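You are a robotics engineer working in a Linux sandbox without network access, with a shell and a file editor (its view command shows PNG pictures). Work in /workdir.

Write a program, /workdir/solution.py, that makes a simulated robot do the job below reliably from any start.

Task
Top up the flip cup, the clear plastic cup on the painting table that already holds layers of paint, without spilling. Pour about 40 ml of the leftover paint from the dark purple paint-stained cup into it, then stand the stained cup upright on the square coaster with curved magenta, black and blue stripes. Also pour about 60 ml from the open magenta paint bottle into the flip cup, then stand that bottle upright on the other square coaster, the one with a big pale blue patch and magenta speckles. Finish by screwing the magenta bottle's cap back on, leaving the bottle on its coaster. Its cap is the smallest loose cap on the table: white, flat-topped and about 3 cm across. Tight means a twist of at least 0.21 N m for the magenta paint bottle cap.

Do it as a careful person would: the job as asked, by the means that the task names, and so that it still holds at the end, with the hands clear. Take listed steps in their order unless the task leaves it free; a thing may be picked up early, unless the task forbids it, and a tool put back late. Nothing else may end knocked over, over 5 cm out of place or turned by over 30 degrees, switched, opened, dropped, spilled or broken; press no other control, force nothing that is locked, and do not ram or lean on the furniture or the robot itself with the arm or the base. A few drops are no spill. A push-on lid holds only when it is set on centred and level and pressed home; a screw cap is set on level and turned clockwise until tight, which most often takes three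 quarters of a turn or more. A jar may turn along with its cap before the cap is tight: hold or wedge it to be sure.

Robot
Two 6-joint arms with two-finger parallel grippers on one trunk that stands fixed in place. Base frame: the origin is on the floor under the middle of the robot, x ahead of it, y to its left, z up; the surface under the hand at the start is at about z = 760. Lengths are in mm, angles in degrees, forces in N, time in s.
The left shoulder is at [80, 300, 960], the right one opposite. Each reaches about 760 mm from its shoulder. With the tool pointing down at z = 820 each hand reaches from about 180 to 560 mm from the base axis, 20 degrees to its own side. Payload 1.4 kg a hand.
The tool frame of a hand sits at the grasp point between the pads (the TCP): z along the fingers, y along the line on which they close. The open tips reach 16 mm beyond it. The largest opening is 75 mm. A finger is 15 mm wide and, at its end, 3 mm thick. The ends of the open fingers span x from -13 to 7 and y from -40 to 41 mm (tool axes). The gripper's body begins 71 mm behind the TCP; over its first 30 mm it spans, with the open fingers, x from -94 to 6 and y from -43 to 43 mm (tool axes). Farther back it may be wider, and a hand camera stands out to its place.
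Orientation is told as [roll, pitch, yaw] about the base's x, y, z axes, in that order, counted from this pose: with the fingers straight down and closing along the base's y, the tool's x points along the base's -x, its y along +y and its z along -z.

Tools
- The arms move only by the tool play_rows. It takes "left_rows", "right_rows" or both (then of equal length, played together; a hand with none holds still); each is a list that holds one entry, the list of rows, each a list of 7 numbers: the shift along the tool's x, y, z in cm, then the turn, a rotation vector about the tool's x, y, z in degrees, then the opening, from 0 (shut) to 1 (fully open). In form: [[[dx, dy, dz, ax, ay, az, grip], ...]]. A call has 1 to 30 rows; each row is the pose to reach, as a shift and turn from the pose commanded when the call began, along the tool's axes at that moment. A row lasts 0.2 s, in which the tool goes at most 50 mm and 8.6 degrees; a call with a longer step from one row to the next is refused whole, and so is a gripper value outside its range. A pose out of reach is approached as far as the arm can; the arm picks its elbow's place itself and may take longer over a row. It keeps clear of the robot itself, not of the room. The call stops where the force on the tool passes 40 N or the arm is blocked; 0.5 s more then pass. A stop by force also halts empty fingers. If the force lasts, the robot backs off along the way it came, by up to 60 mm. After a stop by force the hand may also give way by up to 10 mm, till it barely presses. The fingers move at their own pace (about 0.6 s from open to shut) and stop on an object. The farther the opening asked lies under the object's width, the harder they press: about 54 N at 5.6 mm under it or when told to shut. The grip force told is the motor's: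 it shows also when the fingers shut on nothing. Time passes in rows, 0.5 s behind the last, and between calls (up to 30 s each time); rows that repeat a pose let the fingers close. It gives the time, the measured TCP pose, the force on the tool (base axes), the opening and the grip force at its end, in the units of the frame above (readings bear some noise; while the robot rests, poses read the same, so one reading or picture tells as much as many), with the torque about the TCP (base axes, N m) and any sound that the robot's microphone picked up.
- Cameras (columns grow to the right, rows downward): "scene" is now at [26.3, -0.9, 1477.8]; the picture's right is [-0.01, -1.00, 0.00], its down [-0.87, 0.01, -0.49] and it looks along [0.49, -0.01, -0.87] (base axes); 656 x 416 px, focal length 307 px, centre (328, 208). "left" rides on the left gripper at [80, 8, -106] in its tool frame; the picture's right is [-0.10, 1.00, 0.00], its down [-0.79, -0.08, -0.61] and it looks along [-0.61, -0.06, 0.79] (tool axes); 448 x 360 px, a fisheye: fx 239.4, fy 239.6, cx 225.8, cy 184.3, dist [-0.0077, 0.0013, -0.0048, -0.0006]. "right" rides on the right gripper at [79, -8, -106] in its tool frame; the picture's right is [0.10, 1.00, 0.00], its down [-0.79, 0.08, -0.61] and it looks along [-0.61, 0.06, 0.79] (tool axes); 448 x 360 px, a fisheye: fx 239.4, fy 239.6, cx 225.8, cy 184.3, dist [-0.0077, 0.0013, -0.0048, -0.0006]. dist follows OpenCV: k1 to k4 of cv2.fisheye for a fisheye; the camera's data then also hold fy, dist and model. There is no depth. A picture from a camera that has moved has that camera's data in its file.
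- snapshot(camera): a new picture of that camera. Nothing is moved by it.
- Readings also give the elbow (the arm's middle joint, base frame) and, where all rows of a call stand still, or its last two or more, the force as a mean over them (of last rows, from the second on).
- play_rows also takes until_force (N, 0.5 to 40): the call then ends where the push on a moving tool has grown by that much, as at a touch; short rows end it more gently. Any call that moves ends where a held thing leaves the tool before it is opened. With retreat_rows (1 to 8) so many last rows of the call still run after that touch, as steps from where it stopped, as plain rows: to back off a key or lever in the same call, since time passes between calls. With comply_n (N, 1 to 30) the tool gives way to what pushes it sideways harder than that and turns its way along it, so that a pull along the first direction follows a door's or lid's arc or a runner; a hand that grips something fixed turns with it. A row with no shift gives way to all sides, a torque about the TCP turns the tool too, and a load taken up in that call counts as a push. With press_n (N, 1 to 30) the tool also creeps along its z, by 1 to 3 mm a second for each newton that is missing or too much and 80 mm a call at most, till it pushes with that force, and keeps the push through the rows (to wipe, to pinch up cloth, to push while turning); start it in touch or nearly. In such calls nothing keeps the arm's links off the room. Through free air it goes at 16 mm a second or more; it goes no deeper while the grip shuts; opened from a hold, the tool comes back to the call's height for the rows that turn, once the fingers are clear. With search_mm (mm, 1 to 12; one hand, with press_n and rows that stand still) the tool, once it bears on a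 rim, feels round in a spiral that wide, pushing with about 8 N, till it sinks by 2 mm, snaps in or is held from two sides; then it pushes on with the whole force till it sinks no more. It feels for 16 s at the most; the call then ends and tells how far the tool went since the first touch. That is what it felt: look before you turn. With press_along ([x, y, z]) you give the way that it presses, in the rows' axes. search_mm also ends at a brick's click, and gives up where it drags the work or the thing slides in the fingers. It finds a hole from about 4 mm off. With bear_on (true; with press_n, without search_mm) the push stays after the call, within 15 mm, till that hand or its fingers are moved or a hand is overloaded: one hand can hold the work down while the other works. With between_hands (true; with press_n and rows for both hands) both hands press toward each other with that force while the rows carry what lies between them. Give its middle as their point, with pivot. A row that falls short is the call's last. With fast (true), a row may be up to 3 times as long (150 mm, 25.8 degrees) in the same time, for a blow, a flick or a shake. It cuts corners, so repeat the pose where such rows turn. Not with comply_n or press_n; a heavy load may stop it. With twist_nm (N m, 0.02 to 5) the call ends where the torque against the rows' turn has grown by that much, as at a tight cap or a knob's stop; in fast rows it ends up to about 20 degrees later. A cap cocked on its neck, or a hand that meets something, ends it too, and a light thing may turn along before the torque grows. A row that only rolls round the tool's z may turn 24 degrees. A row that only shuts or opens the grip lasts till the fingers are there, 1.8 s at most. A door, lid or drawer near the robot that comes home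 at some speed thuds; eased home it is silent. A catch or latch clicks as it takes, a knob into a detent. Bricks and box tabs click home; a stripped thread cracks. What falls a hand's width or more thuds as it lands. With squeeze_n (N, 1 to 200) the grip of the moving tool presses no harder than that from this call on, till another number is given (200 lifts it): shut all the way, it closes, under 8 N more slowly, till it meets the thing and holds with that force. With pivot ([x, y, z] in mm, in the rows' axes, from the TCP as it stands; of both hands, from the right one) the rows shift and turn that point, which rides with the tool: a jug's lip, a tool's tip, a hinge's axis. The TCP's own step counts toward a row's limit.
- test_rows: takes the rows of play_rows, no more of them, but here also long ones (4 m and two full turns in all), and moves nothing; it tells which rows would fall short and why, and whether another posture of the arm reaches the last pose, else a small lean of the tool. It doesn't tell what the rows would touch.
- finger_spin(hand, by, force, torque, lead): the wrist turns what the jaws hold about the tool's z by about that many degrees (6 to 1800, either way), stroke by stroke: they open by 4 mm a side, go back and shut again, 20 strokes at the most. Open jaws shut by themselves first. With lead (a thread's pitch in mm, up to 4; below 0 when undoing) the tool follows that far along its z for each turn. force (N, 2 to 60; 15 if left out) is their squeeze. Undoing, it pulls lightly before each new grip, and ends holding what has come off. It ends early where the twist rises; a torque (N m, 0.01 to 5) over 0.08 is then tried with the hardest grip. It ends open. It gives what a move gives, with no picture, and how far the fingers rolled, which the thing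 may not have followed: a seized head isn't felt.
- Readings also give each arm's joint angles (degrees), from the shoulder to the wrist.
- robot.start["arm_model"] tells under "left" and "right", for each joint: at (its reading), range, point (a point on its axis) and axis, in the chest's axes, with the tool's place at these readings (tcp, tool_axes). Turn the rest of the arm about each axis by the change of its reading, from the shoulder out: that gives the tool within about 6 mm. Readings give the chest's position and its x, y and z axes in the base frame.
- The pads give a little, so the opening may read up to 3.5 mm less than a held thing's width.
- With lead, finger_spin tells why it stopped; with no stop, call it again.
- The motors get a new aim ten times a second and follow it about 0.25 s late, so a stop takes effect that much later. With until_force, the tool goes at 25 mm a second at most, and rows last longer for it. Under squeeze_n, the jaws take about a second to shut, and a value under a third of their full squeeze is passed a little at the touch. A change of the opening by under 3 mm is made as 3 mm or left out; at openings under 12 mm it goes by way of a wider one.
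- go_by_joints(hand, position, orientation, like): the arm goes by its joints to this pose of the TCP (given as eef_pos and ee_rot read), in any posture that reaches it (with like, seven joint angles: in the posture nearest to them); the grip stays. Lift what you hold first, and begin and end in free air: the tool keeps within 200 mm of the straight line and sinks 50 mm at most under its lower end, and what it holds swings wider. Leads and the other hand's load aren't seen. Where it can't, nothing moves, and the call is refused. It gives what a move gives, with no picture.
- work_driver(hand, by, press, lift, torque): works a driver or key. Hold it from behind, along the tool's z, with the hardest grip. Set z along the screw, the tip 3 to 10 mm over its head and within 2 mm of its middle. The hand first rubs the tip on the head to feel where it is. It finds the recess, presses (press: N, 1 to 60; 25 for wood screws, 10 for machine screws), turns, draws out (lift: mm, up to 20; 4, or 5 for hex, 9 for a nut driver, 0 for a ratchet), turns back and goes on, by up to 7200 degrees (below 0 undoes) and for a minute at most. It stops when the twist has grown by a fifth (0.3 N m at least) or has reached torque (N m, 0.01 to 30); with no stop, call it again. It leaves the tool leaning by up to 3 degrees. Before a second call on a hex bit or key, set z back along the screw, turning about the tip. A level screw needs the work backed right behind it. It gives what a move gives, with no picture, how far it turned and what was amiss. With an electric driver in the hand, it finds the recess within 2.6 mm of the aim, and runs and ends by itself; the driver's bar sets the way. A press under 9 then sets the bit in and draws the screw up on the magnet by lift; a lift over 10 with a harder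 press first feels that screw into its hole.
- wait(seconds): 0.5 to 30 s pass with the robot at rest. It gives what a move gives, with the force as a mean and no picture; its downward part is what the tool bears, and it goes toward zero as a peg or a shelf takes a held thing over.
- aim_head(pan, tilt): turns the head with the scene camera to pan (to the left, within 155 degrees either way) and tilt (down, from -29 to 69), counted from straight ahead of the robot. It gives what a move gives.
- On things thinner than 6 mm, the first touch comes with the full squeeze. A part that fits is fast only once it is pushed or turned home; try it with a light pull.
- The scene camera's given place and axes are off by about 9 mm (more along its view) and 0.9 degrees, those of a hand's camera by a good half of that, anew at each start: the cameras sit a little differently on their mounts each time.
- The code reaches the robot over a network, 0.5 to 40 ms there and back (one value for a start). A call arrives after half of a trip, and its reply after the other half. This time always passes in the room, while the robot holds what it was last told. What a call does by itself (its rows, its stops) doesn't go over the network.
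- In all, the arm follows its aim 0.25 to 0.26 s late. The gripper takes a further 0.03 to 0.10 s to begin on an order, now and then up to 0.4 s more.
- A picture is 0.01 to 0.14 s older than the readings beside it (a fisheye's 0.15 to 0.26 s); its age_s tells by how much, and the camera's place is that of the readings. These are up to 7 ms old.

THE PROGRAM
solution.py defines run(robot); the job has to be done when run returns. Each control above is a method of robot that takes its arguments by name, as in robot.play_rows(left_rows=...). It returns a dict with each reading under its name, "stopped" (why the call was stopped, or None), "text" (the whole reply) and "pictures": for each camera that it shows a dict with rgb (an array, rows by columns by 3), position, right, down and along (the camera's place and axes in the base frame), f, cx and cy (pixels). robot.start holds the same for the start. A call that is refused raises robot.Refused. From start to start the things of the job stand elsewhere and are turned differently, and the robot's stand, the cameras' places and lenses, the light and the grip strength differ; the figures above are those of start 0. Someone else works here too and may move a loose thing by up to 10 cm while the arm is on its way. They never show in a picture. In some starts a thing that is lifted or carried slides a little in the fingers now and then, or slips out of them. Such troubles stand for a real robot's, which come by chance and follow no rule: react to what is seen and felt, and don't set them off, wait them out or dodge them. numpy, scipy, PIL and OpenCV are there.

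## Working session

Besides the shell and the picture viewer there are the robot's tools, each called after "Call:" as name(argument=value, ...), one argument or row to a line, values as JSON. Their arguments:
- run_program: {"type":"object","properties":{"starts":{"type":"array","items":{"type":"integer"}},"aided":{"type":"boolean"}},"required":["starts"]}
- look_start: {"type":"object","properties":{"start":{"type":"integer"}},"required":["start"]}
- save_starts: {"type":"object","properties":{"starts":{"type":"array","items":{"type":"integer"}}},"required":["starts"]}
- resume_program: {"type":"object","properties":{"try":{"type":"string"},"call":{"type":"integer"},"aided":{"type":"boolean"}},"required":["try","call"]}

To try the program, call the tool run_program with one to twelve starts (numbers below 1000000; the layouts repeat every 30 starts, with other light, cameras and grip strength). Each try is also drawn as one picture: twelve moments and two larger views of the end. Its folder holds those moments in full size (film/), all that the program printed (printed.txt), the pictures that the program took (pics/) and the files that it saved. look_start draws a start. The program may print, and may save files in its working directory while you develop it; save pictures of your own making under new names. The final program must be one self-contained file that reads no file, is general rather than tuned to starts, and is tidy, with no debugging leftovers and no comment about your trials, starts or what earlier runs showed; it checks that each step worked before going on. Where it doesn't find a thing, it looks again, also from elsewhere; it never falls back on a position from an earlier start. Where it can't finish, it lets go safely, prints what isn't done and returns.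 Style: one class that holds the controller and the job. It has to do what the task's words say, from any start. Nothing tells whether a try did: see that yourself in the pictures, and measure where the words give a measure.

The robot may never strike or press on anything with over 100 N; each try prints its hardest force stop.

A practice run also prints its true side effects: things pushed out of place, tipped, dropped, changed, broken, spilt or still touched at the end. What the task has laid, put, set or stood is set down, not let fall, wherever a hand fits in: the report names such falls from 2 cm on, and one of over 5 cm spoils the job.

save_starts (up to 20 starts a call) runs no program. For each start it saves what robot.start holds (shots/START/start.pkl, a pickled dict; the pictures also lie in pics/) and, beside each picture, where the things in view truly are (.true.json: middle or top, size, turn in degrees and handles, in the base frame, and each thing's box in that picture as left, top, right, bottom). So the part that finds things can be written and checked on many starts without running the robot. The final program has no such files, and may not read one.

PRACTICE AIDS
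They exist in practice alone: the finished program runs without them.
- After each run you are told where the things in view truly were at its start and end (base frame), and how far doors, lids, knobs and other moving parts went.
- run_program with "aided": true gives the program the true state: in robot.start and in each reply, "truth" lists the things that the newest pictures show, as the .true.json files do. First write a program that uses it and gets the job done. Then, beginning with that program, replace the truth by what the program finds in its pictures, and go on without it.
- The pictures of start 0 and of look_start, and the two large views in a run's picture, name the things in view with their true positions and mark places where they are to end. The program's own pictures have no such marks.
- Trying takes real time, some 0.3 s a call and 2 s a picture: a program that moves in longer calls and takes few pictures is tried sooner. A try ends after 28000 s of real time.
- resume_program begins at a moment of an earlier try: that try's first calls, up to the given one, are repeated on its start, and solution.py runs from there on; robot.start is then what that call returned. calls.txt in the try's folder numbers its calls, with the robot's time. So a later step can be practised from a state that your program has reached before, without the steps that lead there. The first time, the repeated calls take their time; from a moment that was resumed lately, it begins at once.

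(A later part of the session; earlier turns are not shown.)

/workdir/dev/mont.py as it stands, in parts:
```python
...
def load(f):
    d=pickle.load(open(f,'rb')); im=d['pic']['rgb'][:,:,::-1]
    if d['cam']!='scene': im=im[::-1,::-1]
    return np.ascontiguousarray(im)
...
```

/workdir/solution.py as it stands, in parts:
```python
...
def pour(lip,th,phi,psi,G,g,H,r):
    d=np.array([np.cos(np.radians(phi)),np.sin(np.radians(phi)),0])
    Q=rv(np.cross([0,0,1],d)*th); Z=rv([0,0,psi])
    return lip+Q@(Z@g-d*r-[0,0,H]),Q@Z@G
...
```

```bash
mkdir -p /workdir/src; cd /workdir/src; cat > 1_geometry.py <<'E'
"""Top up the flip cup from the stained cup and the magenta bottle, then cap the bottle.

Lengths are in mm and angles in degrees.  The arms' readings are corrected by matching the
hand cameras' view of the table cloth against the scene camera's; things are found by
fitting their outlines to the pictures; the free hand watches the paint level in each pour.
"""
import itertools
import time
from types import SimpleNamespace

import cv2
import numpy as np
from scipy.spatial.transform import Rotation

TABLE = 760.0
UP = np.array([0.0, 0.0, 1.0])
SIGN = {'left': 1, 'right': -1}
OTHER = {'left': 'right', 'right': 'left'}

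# The arm: base turn, shoulder, elbow, wrist pitch, wrist yaw, wrist roll.
TOOL_DOWN = np.diag([-1.0, 1.0, -1.0])
UPPER_ARM, FOREARM, WRIST_LINK, ELBOW_ZERO = 264.0, 252.25, 73.9, 13.75
WRIST = np.array([-44.0, 0.0, -166.5])
JOINT_RANGE = np.array([[-148, 173], [-88, 118], [2, 175], [-88, 88], [2, 178], [-118, 118]])
JOINT_FRICTION = np.array([0.17, 0.66, 0.38, 0.27, 0.32, 0.3])
FINGERTIP = np.array([7.0, 38.6, 13.0])

# Calibration of one arm: joint offsets, their part that varies with posture, shift of the
# arm's base, shift and turn of the hand camera; and that of the scene camera.
OFFSET, DRIFT, SHIFT, MOUNT = slice(0, 6), slice(6, 12), slice(12, 15), slice(15, 21)
ARM_SPREAD = np.array([0.7, 0.8, 0.8, 3.5, 3.0, 3.0, 0.1, 0.12, 0.15, 0.25, 0.25, 0.25,
                       10, 10, 8, 4.5, 4.5, 4.5, 0.35, 0.35, 0.35])
SCENE_SPREAD = np.array([4.5, 4.5, 7.0, 0.5, 0.5, 0.5])
PART = {'scene': slice(0, 6), 'left': slice(6, 27), 'right': slice(27, 48)}

# Round things as (height, radius) pairs.
CUP_SHAPE = np.array([(0, 28), (63, 37.7), (80, 39.5), (119, 44), (122.5, 46)])
BOTTLE_SHAPE = np.array([(0, 28.5), (127, 28.5), (156, 12.5), (170, 12.5)])
CAP_SHAPE = np.array([(0, 15.7), (17, 15.7)])
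SHAPES = {'cup': CUP_SHAPE, 'flip cup': CUP_SHAPE, 'bottle': BOTTLE_SHAPE, 'cap': CAP_SHAPE}
COASTERS = ('striped coaster', 'pale coaster')
COASTER_HALF, COASTER_HEIGHT = 50.0, 7.0


def turn(vector):
    """Rotation matrix of a rotation vector."""
    return cv2.Rodrigues(np.radians(np.asarray(vector, float)))[0]


def turn_vector(matrix):
    return Rotation.from_matrix(matrix).as_rotvec(degrees=True)


def turn_onto(a, b):
    """The least rotation that takes direction a to direction b."""
    axis = np.cross(a, b)
    sine = np.linalg.norm(axis)
    return turn(axis / max(sine, 1e-9) * np.degrees(np.arctan2(sine, a @ b)))


def heading(azimuth):
    return np.array([np.cos(np.radians(azimuth)), np.sin(np.radians(azimuth)), 0.0])


def attitude(azimuth, pitch, roll=0):
    """Tool axes for fingers that point along an azimuth, pitched down from the horizontal."""
    return turn([0, 0, azimuth]) @ turn([0, pitch - 90, 0]) @ TOOL_DOWN @ turn([0, 0, roll])


def skeleton(side, q):
    """The arm's joint centres from shoulder to wrist, and the tool's place and axes."""
    sign = SIGN[side]
    base = turn([0, 0, -sign * q[0]])
    upper = 90 - q[1]
    fore = upper - q[2] + ELBOW_ZERO
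    pitch = q[3] + ELBOW_ZERO - fore
    slopes = np.radians([0, upper, fore, -pitch])
    links = np.c_[np.cos(slopes), np.zeros(4), np.sin(slopes)]
    links *= np.array([20, UPPER_ARM, FOREARM, WRIST_LINK])[:, None]
    joints = [60, 300 * sign, 960] + np.cumsum(links, 0) @ base.T
    axes = (base @ turn([0, pitch - 90, 0]) @ TOOL_DOWN
            @ turn([-sign * (q[4] - 90), 0, 0]) @ turn([0, 0, -sign * q[5]]))
    return joints, joints[3] - axes @ WRIST, axes


def forward(side, q):
    return skeleton(side, q)[1:]


def inverse(side, place, axes):
    """Joint angles for a tool pose; beyond reach the elbow angle falls below its range."""
    sign = SIGN[side]
    wrist = place + axes @ WRIST - [60, 300 * sign, 960]
    azimuth = np.degrees(np.arctan2(wrist[1], wrist[0]))
    local = turn([0, 0, -azimuth]) @ axes
    z = local[:, 2]
    pitch = np.arctan2(-z[2], z[0])
    x = np.array([-np.sin(pitch), 0, -np.cos(pitch)])
    y = np.array([z[1] * x[2], z[2] * x[0] - z[0] * x[2], -z[1] * x[0]])
    roll = np.arctan2(local[:, 0] @ y, local[:, 0] @ x)
    out = np.hypot(wrist[0], wrist[1]) - 20 - WRIST_LINK * np.cos(pitch)
    high = wrist[2] + WRIST_LINK * np.sin(pitch)
    cosine = (out ** 2 + high ** 2 - UPPER_ARM ** 2 - FOREARM ** 2) / (2 * UPPER_ARM * FOREARM)
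    bend = np.arccos(max(cosine, -1)) if cosine < 1 else 1 - cosine
    upper = np.arctan2(high, out) + np.arctan2(FOREARM * np.sin(bend),
                                               UPPER_ARM + FOREARM * np.cos(bend))
    q = np.degrees([0, -upper, bend, pitch + upper - bend,
                    sign * np.arcsin(np.clip(z[1], -1, 1)), -sign * roll])
    return q + [-sign * azimuth, 90, ELBOW_ZERO, -ELBOW_ZERO, 90, 0]


def joint_margin(q):
    """Least angle that is left to a joint's stop or to the stretched elbow."""
    q = np.atleast_2d(q)
    return min((q - JOINT_RANGE[:, 0]).min(), (JOINT_RANGE[:, 1] - q).min(),
               (q[:, 2].min() - ELBOW_ZERO - 14) / 2)


def straight(start, end):
    """Closely spaced poses on the straight way from one pose to another."""
    shift, rotation = end[0] - start[0], turn_vector(start[1].T @ end[1])
    count = int(max(np.linalg.norm(shift) / 15, np.linalg.norm(rotation) / 4)) + 1
    return [(start[0] + shift * k / count, start[1] @ turn(rotation * k / count))
            for k in range(1, count + 1)]


def to_pixels(view, rays):
    """Pixels of directions given in the camera's axes."""
    if view.lens is None:
        return rays[..., :2] / np.maximum(rays[..., 2:], 1e-3) * view.focal + view.centre
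    radius = np.maximum(np.hypot(rays[..., 0], rays[..., 1]), 1e-9)
    angle = np.minimum(np.arctan2(radius, rays[..., 2]), 1.5)
    scale = angle * np.polyval(view.lens, angle ** 2) / radius
    return rays[..., :2] * scale[..., None] * view.focal + view.centre


def project(view, points):
    return to_pixels(view, (points - view.place) @ view.axes)


def to_rays(view, pixels):
    """Directions of pixels, in the camera's axes."""
    flat = (pixels - view.centre) / view.focal
    if view.lens is None:
        return np.concatenate([flat, np.ones_like(flat[..., :1])], -1)
    radius = np.maximum(np.linalg.norm(flat, axis=-1, keepdims=True), 1e-9)
    angle = radius
    for _ in range(4):
        angle = radius / np.polyval(view.lens, angle ** 2)
    return np.concatenate([flat * np.sin(angle) / radius, np.cos(angle)], -1)


def on_table(view, pixels):
    rays = to_rays(view, pixels) @ view.axes.T
    return view.place + rays * (TABLE - view.place[2]) / np.minimum(rays[..., 2:], -1e-3)


def sample(image, pixels, smoothing=cv2.INTER_LINEAR):
    """Values of an image at an array of pixels; zero outside."""
    grid = np.clip(pixels, -9, 999).astype(np.float32).reshape(-1, 2)
    padded = np.zeros((-(-len(grid) // 512) * 512, 2), np.float32)
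    padded[:len(grid)] = grid
    values = cv2.remap(image, padded.reshape(-1, 512, 2), None, smoothing)
    return values.reshape(len(padded), -1)[:len(grid)].reshape(pixels.shape[:-1] + image.shape[2:])


def blur(image, sigma):
    return cv2.GaussianBlur(image, (0, 0), sigma)


def texture(rgb):
    """Band-passed half-size picture that does not depend on exposure."""
    small = cv2.resize(rgb, None, fx=0.5, fy=0.5, interpolation=cv2.INTER_AREA)
    small = np.log(small.astype(np.float32) + 20)
    return blur(small, 0.7) - blur(small, 4)


def match_cloth(view, scene, search, half=9):
    """Pairs of pixels that show the same spot of the table in a hand's and the scene view."""
    height, width = view.rgb.shape[:2]
    grid = np.dstack(np.meshgrid(np.arange(width), np.arange(height))).astype(float)
    spots = on_table(view, grid)
    pixels = project(scene, spots)
    usable = (sample(scene.cloth, pixels) > 0.5) & (view.open > 0.5)
    usable &= np.linalg.norm(spots - view.place, axis=-1) < 7 * (view.place[2] - TABLE)
    seen = texture(view.rgb)
    expected = texture(sample(scene.rgb, pixels, cv2.INTER_CUBIC))
    expected = cv2.copyMakeBorder(expected, *[search] * 4, cv2.BORDER_CONSTANT, value=0)
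    pairs = []
    for y, x in itertools.product(range(half, height // 2 - half, half - 1),
                                  range(half, width // 2 - half, half - 1)):
        patch = seen[y - half:y + half + 1, x - half:x + half + 1]
        if usable[2 * (y - half):2 * (y + half), 2 * (x - half):2 * (x + half)].mean() < 0.7:
            continue
        around = expected[y - half:y + half + 1 + 2 * search, x - half:x + half + 1 + 2 * search]
        likeness = cv2.matchTemplate(around, patch, cv2.TM_CCOEFF_NORMED)
        _, best, _, (i, j) = cv2.minMaxLoc(likeness)
        if best < 0.6 or patch.std() < 0.015 or not (0 < i < 2 * search and 0 < j < 2 * search):
            continue
        n = likeness[j - 1:j + 2, i - 1:i + 2].astype(float)
        mixed = (n[0, 2] + n[2, 0] - n[0, 0] - n[2, 2]) / 4
        bend = np.array([[2 * best - n[1, 0] - n[1, 2], mixed],
                         [mixed, 2 * best - n[0, 1] - n[2, 1]]])
        if np.linalg.eigvalsh(bend)[0] > 0.015:
            peak = np.linalg.solve(bend, [n[1, 2] - n[1, 0], n[2, 1] - n[0, 1]]) / 2
            pairs.append([x, y, *(peak + [x + i - search, y + j - search])])
    pairs = 2 * np.reshape(pairs, (-1, 4)) + 0.5
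    return pairs[:, :2], project(scene, on_table(view, pairs[:, 2:]))


def arm_spheres(side, joints, place, axes, width):
    """Spheres (centre, radius) that cover the hand, its camera and the arm."""
    half = width / 2
    hand = [(x, sign * (half + y), z, radius) for sign in (-1, 1) for x, y, z, radius in (
        (-3, 1, 7, 8), (-6, 3, -14, 11), (-28, 2, -18, 8), (-6, 10, -44, 14),
        (-42, 8, -42, 13), (-76, 5, -56, 11))]
    hand += [(x, y, -86, 17) for x in (-78, -44, -10) for y in (-28, 0, 28)]
    hand += [(-44, 0, z, 35) for z in (-122, -152, -180)]
    hand += [(28, 0, -100, 9), (52, 0, -103, 9), (80, 8 * SIGN[side], -106, 22)]
    hand = np.array(hand, float)
    hand[:, :3] = place + hand[:, :3] @ axes.T
    links = [np.c_[np.linspace(joints[k], joints[k + 1], count), np.full(count, radius)]
             for k, count, radius in ((0, 4, 48), (1, 7, 42), (2, 3, 38))]
    return np.vstack([hand] + links)


def skin(shape):
    """Points all over a round thing, in its own axes."""
    heights = np.unique(np.r_[shape[:, 0], np.arange(0, shape[-1, 0], 16)])
    ring = np.array([heading(azimuth) for azimuth in range(0, 360, 24)])
    return np.vstack([ring * np.interp(z, *shape.T) + z * UP for z in heights])


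def distance_to(name, thing, points):
    """Distance of points from a thing that stands on the table; negative inside."""
    local = points - thing.foot
    if name in SHAPES:
        shape = SHAPES[name]
        radius = np.maximum(np.interp(local[..., 2] - 8, *shape.T),
                            np.interp(local[..., 2] + 8, *shape.T))
        aside, above = np.hypot(local[..., 0], local[..., 1]) - radius, local[..., 2] - shape[-1, 0]
    else:
        aside = np.abs((local @ turn([0, 0, thing.yaw]))[..., :2]).max(-1) - COASTER_HALF
        above = local[..., 2] - COASTER_HEIGHT
    return (np.hypot(np.maximum(aside, 0), np.maximum(above, 0))
            + np.minimum(np.maximum(aside, above), 0))

E
cat > 3_control.py <<'E'

class PaintJob:
    """The controller of both arms, and the job."""

    def __init__(self, robot):
        self.robot = robot
        self.reading = dict(robot.start)
        self.calibration = np.zeros(48)
        self.covariance = np.diag(np.r_[SCENE_SPREAD, ARM_SPREAD, ARM_SPREAD] ** 2)
        self.scene = None
        self.things = {}
        self.arms = {}
        for side in SIGN:
            place, axes = self.read_pose(side)
            camera = self.make_view(side, robot.start['pictures'][side])
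            self.arms[side] = SimpleNamespace(
                aim=(place, axes), lag=np.zeros(6), grip=1.0, held=None,
                seen_at=self.joints(side), mount=(axes.T @ (camera.place - place),
                                                  axes.T @ camera.axes))

    # ---- Readings and calibration ----

    def call(self, tool, **arguments):
        reply = getattr(self.robot, tool)(**arguments)
        self.reading.update(reply)
        return reply

    def read_pose(self, side):
        axes = Rotation.from_euler('xyz', self.reading[side + '_ee_rot'], degrees=True)
        return np.array(self.reading[side + '_eef_pos'], float), axes.as_matrix() @ TOOL_DOWN

    def joints(self, side):
        return inverse(side, *self.read_pose(side))

    def width(self, side):
        return self.reading[side + '_gripper_width']

    def true_skeleton(self, side, q, calibration=None):
        errors = (self.calibration if calibration is None else calibration)[PART[side]]
        joints, place, axes = skeleton(side, q + errors[OFFSET] + errors[DRIFT])
        return joints + errors[SHIFT], place + errors[SHIFT], axes

    def pose(self, side):
        """Where the tool truly is."""
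        return self.true_skeleton(side, self.joints(side))[1:]

    def joints_for(self, side, pose):
        """The joint readings at which the tool truly has this pose."""
        errors = self.calibration[PART[side]]
        return inverse(side, pose[0] - errors[SHIFT], pose[1]) - errors[OFFSET] - errors[DRIFT]

    def mount(self, side, calibration):
        error = calibration[PART[side]][MOUNT]
        place, axes = self.arms[side].mount
        return place + error[:3], turn(error[3:]) @ axes

    def place_camera(self, view, calibration):
        """Set a view's place and axes according to a calibration."""
        if view.camera == 'scene':
            error = calibration[PART['scene']]
            view.place, view.axes = view.told[0] + error[:3], turn(error[3:]) @ view.told[1]
        else:
            _, place, axes = self.true_skeleton(view.camera, view.joints, calibration)
            shift, rotation = self.mount(view.camera, calibration)
            view.place, view.axes = place + axes @ shift, axes @ rotation

    def refine(self, misfit, start, tolerance):
        """Calibration and covariance that weigh pixel misfits against what is known so far."""
        root = np.linalg.cholesky(self.covariance)
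        state = np.linalg.solve(root, start - self.calibration)
        for _ in range(4):
            calibration = self.calibration + root @ state
            error = misfit(calibration)
            slope = np.array([misfit(calibration + 1e-3 * step) - error for step in root.T]) * 1e3
            weight = 1 / (tolerance * np.sqrt(1 + (error ** 2).sum(1, keepdims=True) / tolerance ** 2))
            slope = (slope * weight).reshape(len(state), -1)
            information = slope @ slope.T + np.eye(len(state))
            state -= np.linalg.solve(information, slope @ (error * weight).ravel() + state)
        return self.calibration + root @ state, root @ np.linalg.inv(information) @ root.T

    def register(self, view):
        """Update the calibration from the cloth in a hand's view; tell whether it was found."""
        arm, scene = self.arms[view.camera], self.scene
        drift = np.arange(48)[PART[view.camera]][DRIFT]
        kept = np.exp(-np.linalg.norm(view.joints - arm.seen_at) / 40 - 0.02)
        arm.seen_at = view.joints
        self.calibration[drift] *= kept
        self.covariance[drift] *= kept
        self.covariance[:, drift] *= kept
        self.covariance[drift, drift] += (1 - kept ** 2) * ARM_SPREAD[DRIFT] ** 2

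        def misfit(calibration):
            self.place_camera(view, calibration)
            self.place_camera(scene, calibration)
            return project(view, on_table(scene, there)) - here

        rough = self.covariance.diagonal()[PART[view.camera]][OFFSET].max() > 2
        result, found = (self.calibration, self.covariance), False
        for search, tolerance in ((24, 4), (8, 2), (4, 1)) if rough else ((7, 2), (4, 1)):
            self.place_camera(view, result[0])
            self.place_camera(scene, result[0])
            here, there = match_cloth(view, scene, search)
            if len(here) < 10:
                break
            if search > 10:
                error = misfit(result[0])
                alike = np.linalg.norm(error[:, None] - error, axis=-1) < 9
                here, there = (pixels[alike[alike.sum(1).argmax()]] for pixels in (here, there))
            result = self.refine(misfit, result[0], tolerance)
        else:
            fitting = np.linalg.norm(misfit(result[0]), axis=1) < 1.6
            view.support = fitting.sum(), len(fitting)
            found = fitting.sum() >= max(10, 0.45 * len(fitting))
        if found:
            self.calibration, self.covariance = result
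        self.place_camera(view, self.calibration)
        self.place_camera(scene, self.calibration)
        return found

    def calibrate_mount(self, side, views):
        """Fix the camera's place on the hand from the open fingertips, dark in all views."""
        bright = np.sort([view.rgb.mean(-1, dtype=np.float32) for view in views], 0)[-1]
        limit = 0.45 * (np.percentile(bright[170:260, 100:350], 10)
                        + np.percentile(bright[130:200, 100:350], 60))
        dark = cv2.resize(bright[120:250], None, fx=4, fy=4, interpolation=cv2.INTER_CUBIC) < limit
        labels = cv2.connectedComponents(dark.astype(np.uint8))[1]
        points = FINGERTIP * [[1, -1, 1], [1, 1, 1]]

        def tips(calibration):
            place, axes = self.mount(side, calibration)
            return to_pixels(views[0], (points - place) @ axes)

        seen = []
        for (column, _), outward in zip(tips(self.calibration), (-1, 1)):
            rows, columns = np.nonzero(labels == labels[4 * 110, int(4 * (column + 18 * outward))])
            top = rows.min()
            seen.append([(columns[rows < top + 16].mean() - 1.5) / 4, (top - 2) / 4 + 120])
        if np.abs(tips(self.calibration) - seen).max() < 20:
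            self.calibration, self.covariance = self.refine(
                lambda calibration: tips(calibration) - seen, self.calibration, 0.8)

    # ---- Pictures ----

    def make_view(self, camera, picture):
        left, _, right = np.linalg.svd(np.c_[picture['right'], picture['down'], picture['along']])
        told = np.array(picture['position'], float), left @ right
        fisheye = picture.get('model') == 'fisheye'
        return SimpleNamespace(
            camera=camera, rgb=np.ascontiguousarray(picture['rgb']), told=told,
            place=told[0], axes=told[1], joints=self.joints(camera) if camera in SIGN else None,
            focal=np.array([picture['f'], picture.get('fy', picture['f'])]),
            centre=np.array([picture['cx'], picture['cy']]) - 0.5,
            lens=np.r_[picture['dist'][::-1], 1] if fisheye else None)

    def snapshot(self, camera):
        view = self.make_view(camera, self.call('snapshot', camera=camera)['pictures'][camera])
        self.place_camera(view, self.calibration)
        return view

    def look(self, camera):
        """A calibrated view, with the parts that the robot itself hides marked."""
        time.sleep(0.3)
        view = self.snapshot(camera)
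        view.open = self.open_part(view)
        if camera in SIGN:
            view.registered = self.register(view)
        return view

    def open_part(self, view):
        """Mask that is 1 where neither the robot nor what it holds is in the way."""
        mask = np.ones(view.rgb.shape[:2], np.uint8)

        def hide(points):
            if ((points - view.place) @ view.axes[:, 2]).min() > 5:
                hull = cv2.convexHull(np.clip(project(view, points), -999, 1999).astype(np.int32))
                cv2.fillConvexPoly(mask, hull, 0)

        ball = np.array([heading(azimuth) for azimuth in range(0, 360, 30)]) @ view.axes.T
        for side, arm in self.arms.items():
            place, axes = self.pose(side)
            if arm.held:
                hide(place + (arm.held.foot + arm.held.skin @ arm.held.axes.T) @ axes.T)
            if side != view.camera:
                for sphere in self.spheres(side, self.joints(side), with_load=False):
                    hide(sphere[:3] + ball * (sphere[3] + 6))
                continue
            half = self.width(side) / 2
            for sign in (-1, 1):
                finger = [(7, half - 1, 17), (7, half + 4, 17), (-9, half - 1, 16),
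                          (-94, half - 1, -62), (7, half - 1, -64), (7, half + 24, -52)]
                hide(place + (np.array(finger) * [1, sign, 1]) @ axes.T)
            body = itertools.product((-94, 8), np.linspace(-45, 45, 5), (-100, -62))
            hide(place + np.array(list(body)) @ axes.T)
        if view.lens is not None:
            lit = np.zeros_like(mask)
            mask &= cv2.circle(lit, tuple(view.centre.astype(int).tolist()), 245, 1, -1)
        return mask.astype(np.float32)

    # ---- Motion ----

    def send(self, side, poses, **options):
        """Play commanded poses, one a row; return the reason if the robot stopped early."""
        arm = self.arms[side]
        for first in range(0, len(poses), 30):
            part, (place, axes) = poses[first:first + 30], arm.aim
            rows = [np.r_[axes.T @ (p - place) / 10, turn_vector(axes.T @ a), arm.grip].tolist()
                    for p, a in part]
            reply = self.call('play_rows', **{side + '_rows': [rows]}, **options)
            arm.aim = part[-1]
            trouble = reply['stopped'] or ('out of reach' in reply['text'] and 'out of reach')
            if trouble:
                arm.aim, arm.lag = self.read_pose(side), np.zeros(6)
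                return trouble
        return None

    def follow(self, side, path, pace=1.0, **options):
        """Go through joint readings, keeping the present sag and allowing for joint friction."""
        arm = self.arms[side]
        path = np.vstack([self.joints(side), *path])
        poses = [forward(side, q) for q in path]
        steps = [max(np.linalg.norm(b[0] - a[0]) / 30,
                     np.linalg.norm(turn_vector(a[1].T @ b[1])) / 5, 1e-6)
                 for a, b in zip(poses, poses[1:])]
        along = np.r_[0, np.cumsum(steps)] / pace
        count = int(along[-1] * 1.1) + 1
        speeds = np.minimum(np.minimum(np.arange(count), np.arange(count)[::-1]) + 1, 3.0)
        while along[-1] * speeds.max() > speeds.sum():
            speeds = np.insert(speeds, len(speeds) // 2, 3.0)
        stations = np.cumsum(speeds) / speeds.sum() * along[-1]
        last = path[0]
        sag = inverse(side, *arm.aim) - last - JOINT_FRICTION * arm.lag
        commands = []
        for q in np.array([np.interp(stations, along, joint) for joint in path.T]).T:
            arm.lag = np.clip(arm.lag + (q - last) / 0.1, -1, 1)
            last = q
            commands.append(forward(side, np.clip(q + sag + JOINT_FRICTION * arm.lag,
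                                                  JOINT_RANGE[:, 0] + 0.3, JOINT_RANGE[:, 1] - 0.3)))
        return self.send(side, commands, **options)

    def glide(self, side, pose, pace=0.4, **options):
        """Move the tool along a straight line."""
        path = [self.joints_for(side, step) for step in straight(self.pose(side), pose)]
        return self.follow(side, path, pace, **options)

    def settle(self, side, pose, tolerance=1.2):
        """Work off what sag and friction have left of the way to a pose."""
        for _ in range(4):
            place, axes = self.pose(side)
            if max(np.linalg.norm(place - pose[0]),
                   2 * np.linalg.norm(turn_vector(axes.T @ pose[1]))) < tolerance:
                break
            if self.glide(side, pose):
                break

    def set_grip(self, side, opening, **options):
        arm = self.arms[side]
        arm.grip = opening
        self.send(side, [arm.aim] * (6 if opening == 0 else 3), **options)

    # ---- Planning ----

    def spheres(self, side, q, with_load=True, width=None):
        joints, place, axes = self.true_skeleton(side, q)
        spheres = arm_spheres(side, joints, place, axes, width or self.width(side))
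        held = self.arms[side].held
        if held and with_load:
            points = place + (held.foot + held.skin @ held.axes.T) @ axes.T
            spheres = np.vstack([spheres, np.c_[points, np.zeros(len(points))]])
        return spheres

    def clearance(self, side, path, ignore=(), other=None, width=None):
        """Least gap to the things, the table, the far clutter and the other arm at each step."""
        if other is None:
            other = self.spheres(OTHER[side], self.joints(OTHER[side]))
        spheres = np.array([self.spheres(side, q, width=width) for q in path])
        points, radii = spheres[..., :3], spheres[..., 3]
        gaps = [points[..., 2] - TABLE + 14]
        gaps += [distance_to(name, thing, points) + (10 if name in COASTERS else 0)
                 for name, thing in self.things.items() if name not in ignore]
        if 'flip cup' in self.things:
            edge = max(self.things['flip cup'].foot[0] + 60, 640)
            gaps += [np.maximum(edge + depth - points[..., 0], points[..., 2] - TABLE - height)
                     for depth, height in ((0, 85), (150, 300))]
        if len(other):
            squares = ((points ** 2).sum(-1)[..., None] + (other[:, :3] ** 2).sum(1)
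                       - 2 * points @ other[:, :3].T)
            gaps.append((np.sqrt(np.abs(squares)) - other[:, 3]).min(-1) - 12)
        return (np.min(gaps, 0) - radii).min(1)

    def merit(self, side, poses, enough=35, **options):
        """How well a set of poses keeps off obstacles and joint stops; below 0 if it does not."""
        path = [self.joints_for(side, pose) for pose in poses]
        margin = joint_margin(path) - 2
        if margin < 0:
            return margin - 100
        gap = self.clearance(side, path, **options).min()
        return gap if gap < 0 else np.sqrt(min(gap / enough, 1) * min(margin / 12, 1))

    def swing(self, side, start, end):
        """Joint readings from one pose to another, by the joints; a held thing stays upright."""
        first, last = self.joints_for(side, start), self.joints_for(side, end)
        path = np.linspace(first, last, int(np.abs(last - first).max() / 3) + 2)[1:]
        held = self.arms[side].held
        if held is None or held.name == 'cap':
            return list(path)
        leans = np.linspace(start[1] @ held.axes[:, 2], end[1] @ held.axes[:, 2], len(path) + 1)[1:]
        poses = [self.true_skeleton(side, q)[1:] for q in path]
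        return [self.joints_for(side, (place, turn_onto(axes @ held.axes[:, 2], lean) @ axes))
                for (place, axes), lean in zip(poses, leans)]

    def route(self, side, goal, ignore=()):
        """The shortest of several ways to a pose that is reachable and clear, or None."""
        start = self.pose(side)
        ends = self.clearance(side, [self.joints(side), self.joints_for(side, goal)], ignore)
        routes = []
        detours = [None] if self.arms[side].held else [None, self.home(side)]
        detours += [((start[0] + goal[0]) / 2 * [1, 1, 0] + [x, y * SIGN[side], 1040],
                     start[1] @ turn(turn_vector(start[1].T @ goal[1]) / 2))
                    for x, y in ((0, 0), (-80, 0), (0, 120), (60, 60))]
        for rise, drop, via in itertools.product((0, 50, 110, 180), (0, 50, 110, 180), detours):
            high, over = (start[0] + rise * UP, start[1]), (goal[0] + drop * UP, goal[1])
            stations = [high, over] if via is None else [high, via, over]
            length = sum(np.linalg.norm(a[0] - b[0]) for a, b in zip(stations, stations[1:]))
            routes.append((length + rise + drop + 100 * len(stations), len(routes), stations))
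        best, most = None, -np.inf
        for _, _, stations in sorted(routes):
            if joint_margin([self.joints_for(side, pose) for pose in stations]) < 0.5:
                continue
            path = [self.joints_for(side, pose) for pose in straight(start, stations[0])]
            for a, b in zip(stations, stations[1:]):
                path += self.swing(side, a, b)
            path += [self.joints_for(side, pose) for pose in straight(stations[-1], goal)]
            if joint_margin(path) < 0.5:
                continue
            moved = np.abs(np.array(path)[:, None] - [path[0], path[-1]]).max(-1)
            wanted = np.minimum((ends - 3 + moved * 1.5).min(1), 30)
            spare = (self.clearance(side, path, ignore) - wanted).min()
            if spare > most:
                best, most = path, spare
            if spare >= 0:
                break
        return best if most > -18 else None

    def travel(self, side, goal, ignore=()):
        path = self.route(side, goal, ignore)
        if path is None:
            raise RuntimeError(f'the {side} hand has no clear way')
        trouble = self.follow(side, path, 0.6 if self.arms[side].held else 1.0)
        if trouble:
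            raise RuntimeError(f'the {side} hand was stopped: {trouble}')

    @staticmethod
    def home(side):
        return np.array([340.0, 340.0 * SIGN[side], 1015.0]), attitude(0, 80)

    def calibrate(self):
        """Take the scene picture that all others refer to, and let each hand see the table."""
        for side in SIGN:
            place, axes = self.pose(side)
            self.glide(side, (place + 100 * UP, axes), 1.0)
            self.travel(side, self.home(side))
        self.call('aim_head', pan=0, tilt=55)
        self.scene = self.look('scene')
        self.scene.cloth = self.scene.open
        views = []
        for side, sign in SIGN.items():
            own = [self.look(side)]
            for x, y, azimuth, pitch in ((400, 170, 10, 85), (520, 190, 5, 62), (420, 130, 70, 72)):
                self.travel(side, (np.array([x, y * sign, 1000.0]), attitude(-azimuth * sign, pitch)))
                own.append(self.look(side))
            self.travel(side, self.home(side))
            if sum(view.registered for view in own) < 2:
                raise RuntimeError(f'the {side} camera does not recognise the table')
            self.calibrate_mount(side, own)
            views += [view for view in own if view.registered]
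        return views
E
cat > dbg_survey.py <<'E'

import pickle
class Dbg(PaintJob):
    n=0
    def call(self,tool,**a):
        r=super().call(tool,**a)
        for t in r.get('truth') or []: self.T[t['name']]=t
        return r
    def look(self,c):
        v=super().look(c)
        pickle.dump({'view':v,'T':dict(self.T),'cal':self.calibration.copy()},open(f'v{self.n:03d}_{c}.pkl','wb')); self.n+=1
        if c!='scene': print(c[0],v.registered,getattr(v,'support',None),end=' ')
        return v
    def follow(self,side,path,*a,**k):
        r=super().follow(side,path,*a,**k); self.E.append(self.joints(side)-path[-1]); return r
def run(robot):
    np.set_printoptions(precision=1,suppress=True,linewidth=170)
    j=Dbg(robot); j.T={}; j.E=[]
    V=j.calibrate(); print(); print(np.sqrt((np.array(j.E)**2).mean(0)).round(2).tolist(),j.calibration[:6])
    for s in SIGN: print(j.calibration[PART[s]])
    pickle.dump({'views':V,'scene':j.scene,'T':j.T,'cal':j.calibration,'cov':j.covariance,'arms':j.arms},open('survey.pkl','wb'))
E
cat 1_geometry.py 3_control.py dbg_survey.py > ../solution.py; python3 -c "
import sys; sys.path.insert(0,'/workdir'); import solution as s, numpy as np
q=np.array([10,30,90,40,70,30.]); print(s.inverse('left',*s.forward('left',q)),s.inverse('right',*s.forward('right',q)))
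import pickle; print(pickle.load(open('/workdir/shots/0/start.pkl','rb'))['pictures'].keys())"
```

```text
[10. 30. 90. 40. 70. 30.] [10. 30. 90. 40. 70. 30.]
dict_keys(['scene', 'right', 'left'])
```

Call:
run_program(
  starts=[4,5],
  aided=true,
)

```text
start 4: the program crashed; ended at 8 s after 7 calls; force stops 0; side effects: none; picture: runs/013_start4/film.png
truly, at the start (base frame, mm): paint stained cup middle [565.0, 228.0, 822.0], turned 94.0 degrees; flip cup middle [634.0, 45.0, 822.0], turned 94.0 degrees; magenta and black coaster middle [403.0, 173.0, 763.0], turned 149.0 degrees; magenta paint bottle middle [624.0, -224.0, 845.0], turned -123.0 degrees; pale blue and magenta coaster middle [434.0, 15.0, 763.0], turned -169.0 degrees; magenta paint bottle cap middle [470.0, -160.0, 768.0], turned -90.0 degrees; purple coated stir stick middle [750.0, -400.0, 761.0], turned -4.0 degrees; clean stir stick middle [746.0, -430.0, 761.0], turned -1.0 degrees; clean stir stick middle [742.0, -460.0, 761.0], turned 2.0 degrees; plastic riser middle [768.0, 426.0, 791.0], turned -90.0 degrees
truly, at the end (base frame, mm): paint stained cup middle [565.0, 228.0, 822.0], turned 94.0 degrees; flip cup middle [634.0, 45.0, 822.0], turned 94.0 degrees; magenta and black coaster middle [403.0, 173.0, 763.0], turned 149.0 degrees; magenta paint bottle middle [624.0, -224.0, 845.0], turned -123.0 degrees; pale blue and magenta coaster middle [434.0, 15.0, 763.0], turned -169.0 degrees; magenta paint bottle cap middle [470.0, -160.0, 768.0], turned -90.0 degrees
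l True (np.int64(144), 164) Traceback (most recent call last):
  File "<frozen runpy>", line 203, in _run_module_as_main
  File "<frozen runpy>", line 88, in _run_code
  File "solution.py", line 642, in run
    V=j.calibrate(); print(); print(np.sqrt((np.array(j.E)**2).mean(0)).round(2).tolist(),j.calibration[:6])
  File "solution.py", line 616, in calibrate
    self.travel(side, (np.array([x, y * sign, 1000.0]), attitude(-azimuth * sign, pitch)))
    ~~~~~~~~~~~^^^^^^^^^^^^^^^^^^^^^^^^^^^^^^^^^^^^^^^^^^^^^^^^^^^^^^^^^^^^^^^^^^^^^^^^^^^
  File "solution.py", line 594, in travel
    raise RuntimeError(f'the {side} hand has no clear way')
RuntimeError: the left hand has no clear way

start 5: the program ran to its end; ended at 39 s after 22 calls; force stops 0; side effects: none; picture: runs/013_start5/film.png
truly, at the start (base frame, mm): paint stained cup middle [435.0, 146.0, 822.0], turned -87.0 degrees; flip cup middle [520.0, -47.0, 822.0], turned 142.0 degrees; magenta and black coaster middle [277.0, 155.0, 763.0], turned 16.0 degrees; magenta paint bottle middle [448.0, -177.0, 845.0], turned -164.0 degrees; pale blue and magenta coaster middle [330.0, -38.0, 763.0], turned 106.0 degrees; magenta paint bottle cap middle [370.0, -160.0, 768.0], turned -90.0 degrees; toothpick middle [627.0, 205.0, 761.0], turned -66.0 degrees; purple coated stir stick middle [650.0, -400.0, 761.0], turned -4.0 degrees; clean stir stick middle [646.0, -430.0, 761.0], turned -1.0 degrees; plastic riser middle [668.0, 426.0, 791.0], turned -90.0 degrees; clean stir stick middle [642.0, -460.0, 761.0], turned 2.0 degrees; orange stained stir stick middle [618.0, 6.0, 761.0], turned -85.0 degrees; plastic riser middle [689.0, -6.0, 791.0], turned -90.0 degrees
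truly, at the end (base frame, mm): paint stained cup middle [435.0, 146.0, 822.0], turned -87.0 degrees; flip cup middle [520.0, -47.0, 822.0], turned 142.0 degrees; magenta and black coaster middle [277.0, 155.0, 763.0], turned 16.0 degrees; magenta paint bottle middle [448.0, -177.0, 845.0], turned -164.0 degrees; pale blue and magenta coaster middle [330.0, -38.0, 763.0], turned 106.0 degrees; magenta paint bottle cap middle [370.0, -160.0, 768.0], turned -90.0 degrees; purple coated stir stick middle [650.0, -400.0, 761.0], turned -4.0 degrees; toothpick middle [627.0, 205.0, 761.0], turned -66.0 degrees; clean stir stick middle [646.0, -430.0, 761.0], turned -1.0 degrees; plastic riser middle [668.0, 426.0, 791.0], turned -90.0 degrees; clean stir stick middle [642.0, -460.0, 761.0], turned 2.0 degrees
l True (np.int64(158), 170) l True (np.int64(157), 183) l True (np.int64(97), 118) l True (np.int64(63), 92) r True (np.int64(145), 163) r True (np.int64(142), 173) r True (np.int64(110), 127) r True (np.int64(62), 89) 
[0.15, 0.36, 0.62, 0.39, 0.06, 0.2] [-4.7 -0.7  7.4 -0.3  0.2 -0.1]
[ 0.1 -0.7  0.2  0.1  1.8  0.5 -0.   0.1  0.1  0.1  0.1 -0.2  9.  -1.7 -6.8  4.4 -1.8 -6.8  0.2 -0.  -0. ]
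[ 0.2 -1.   0.1  1.5  0.3 -3.  -0.   0.   0.1  0.1  0.2  0.1 14.3  5.1 -7.6 -2.   2.  -1.3 -0.1 -0.2 -0.1]
```

```bash
cd /workdir; python3 -c "
import solution as s, numpy as np
np.set_printoptions(precision=0,suppress=True)
for x,y,z,a,p in ((340,340,1015,0,80),(340,340,1015,0,70),(400,170,1000,10,85),(400,170,1000,10,75),(380,170,1000,10,76),(520,190,1000,5,62),(420,130,1000,70,72),(420,130,1000,70,66)):
    q=s.inverse('left',np.array([x,y,z]),s.attitude(-a,p)); print(x,y,a,p,q,round(s.joint_margin(q)))
"
cd src; sed -i 's/attitude(0, 80)/attitude(0, 72)/; s/(400, 170, 10, 85), (520, 190, 5, 62), (420, 130, 70, 72)/(370, 170, 10, 75), (520, 190, 5, 60), (420, 130, 70, 66)/' 3_control.py
sed -i 's/print(np.sqrt((np.array(j.E)\*\*2).mean(0)).round(2).tolist(),/print(np.array(j.E).round(1).tolist(),/' dbg_survey.py; cat 1_geometry.py 3_control.py dbg_survey.py > ../solution.py
```

```text
340 340 0 80 [-8.  3. 92. 75. 89. -8.] 13
340 340 0 70 [ -9.  -6. 102.  64.  87.  -8.] 24
400 170 10 85 [20. 27. 66. 82. 91. 10.] 6
400 170 10 75 [21. 16. 81. 68. 93. 11.] 20
380 170 10 76 [22. 13. 85. 69. 93. 12.] 19
520 190 5 62 [14. 30. 64. 59. 94.  8.] 18
420 130 70 72 [ 24.  24.  70.  73.  77. -44.] 15
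420 130 70 66 [ 22.  19.  77.  67.  73. -45.] 21
```

Call:
run_program(
  starts=[4],
)

```text
start 4: the program ran to its end; ended at 39 s after 22 calls; force stops 0; side effects: none; picture: runs/014_start4/film.png
truly, at the start (base frame, mm): paint stained cup middle [565.0, 228.0, 822.0], turned 94.0 degrees; flip cup middle [634.0, 45.0, 822.0], turned 94.0 degrees; magenta and black coaster middle [403.0, 173.0, 763.0], turned 149.0 degrees; magenta paint bottle middle [624.0, -224.0, 845.0], turned -123.0 degrees; pale blue and magenta coaster middle [434.0, 15.0, 763.0], turned -169.0 degrees; magenta paint bottle cap middle [470.0, -160.0, 768.0], turned -90.0 degrees; purple coated stir stick middle [750.0, -400.0, 761.0], turned -4.0 degrees; clean stir stick middle [746.0, -430.0, 761.0], turned -1.0 degrees; clean stir stick middle [742.0, -460.0, 761.0], turned 2.0 degrees; plastic riser middle [768.0, 426.0, 791.0], turned -90.0 degrees
truly, at the end (base frame, mm): paint stained cup middle [565.0, 228.0, 822.0], turned 94.0 degrees; flip cup middle [634.0, 45.0, 822.0], turned 94.0 degrees; magenta and black coaster middle [403.0, 173.0, 763.0], turned 149.0 degrees; magenta paint bottle middle [624.0, -224.0, 845.0], turned -123.0 degrees; pale blue and magenta coaster middle [434.0, 15.0, 763.0], turned -169.0 degrees; magenta paint bottle cap middle [470.0, -160.0, 768.0], turned -90.0 degrees
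l True (np.int64(145), 162) l True (np.int64(182), 202) l True (np.int64(92), 114) l True (np.int64(61), 79) r True (np.int64(134), 153) r True (np.int64(186), 201) r True (np.int64(125), 141) r True (np.int64(89), 112) 
[[0.1, 0.3, 0.2, -0.2, 0.0, -0.0], [-0.1, -0.2, -0.3, 0.3, 0.0, -0.2], [-0.0, 0.2, -0.2, 0.0, -0.0, -0.0], [0.2, -0.5, 0.4, -0.2, -0.1, 0.0], [-0.0, 0.5, -0.1, 0.0, -0.0, -0.0], [0.2, -0.4, -0.0, 0.6, -0.0, 0.2], [-0.2, 0.0, 0.2, -1.0, 0.1, 0.0], [0.1, -0.1, -0.1, -0.1, 0.0, -0.0], [-0.3, 0.5, 0.1, -0.0, -0.1, 0.1], [0.0, 0.4, -0.9, 0.4, 0.1, -0.3], [-0.2, -0.5, 0.5, -0.2, -0.2, 0.0], [0.1, 0.0, -0.3, 0.5, 0.3, 0.1]] [-2.6 -0.4  8.5  0.1 -0.5 -0.5]
[ -0.3  -0.6  -0.1  -2.1  -2.   -1.8   0.    0.    0.   -0.    0.    0.1 -10.2   1.5  -3.5  -2.2   0.5   6.3   0.1   0.1  -0. ]
[-0.2 -0.3  0.5  6.6  0.7  1.1 -0.   0.1  0.1  0.1  0.2  0.  23.   0.3 -5.1 -3.   6.   4.5 -0.3  0.1  0. ]
```

```bash
cd /workdir/src; python3 - <<'E'
s=open('3_control.py').read()
s=s.replace("        time.sleep(0.3)\n        view = self.snapshot","        self.call('wait', seconds=0.5)\n        view = self.snapshot")
open('3_control.py','w').write(s)
s=open('dbg_survey.py').read()
s=s.replace("        if c!='scene': print(c[0],v.registered,getattr(v,'support',None),end=' ')","        if c!='scene': print(int(v.registered and v.support[0]),end=' ')")
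s=s.replace("print(); print(np.array(j.E).round(1).tolist(),j.calibration[:6])","pass").replace("    for s in SIGN: print(j.calibration[PART[s]])\n","")
s=s.replace("        pickle.dump({'view':v,'T':dict(self.T),'cal':self.calibration.copy()},open(f'v{self.n:03d}_{c}.pkl','wb')); self.n+=1\n","")
open('dbg_survey.py','w').write(s)
E
cat 1_geometry.py 3_control.py dbg_survey.py > ../solution.py
```

```text
(no output)
```

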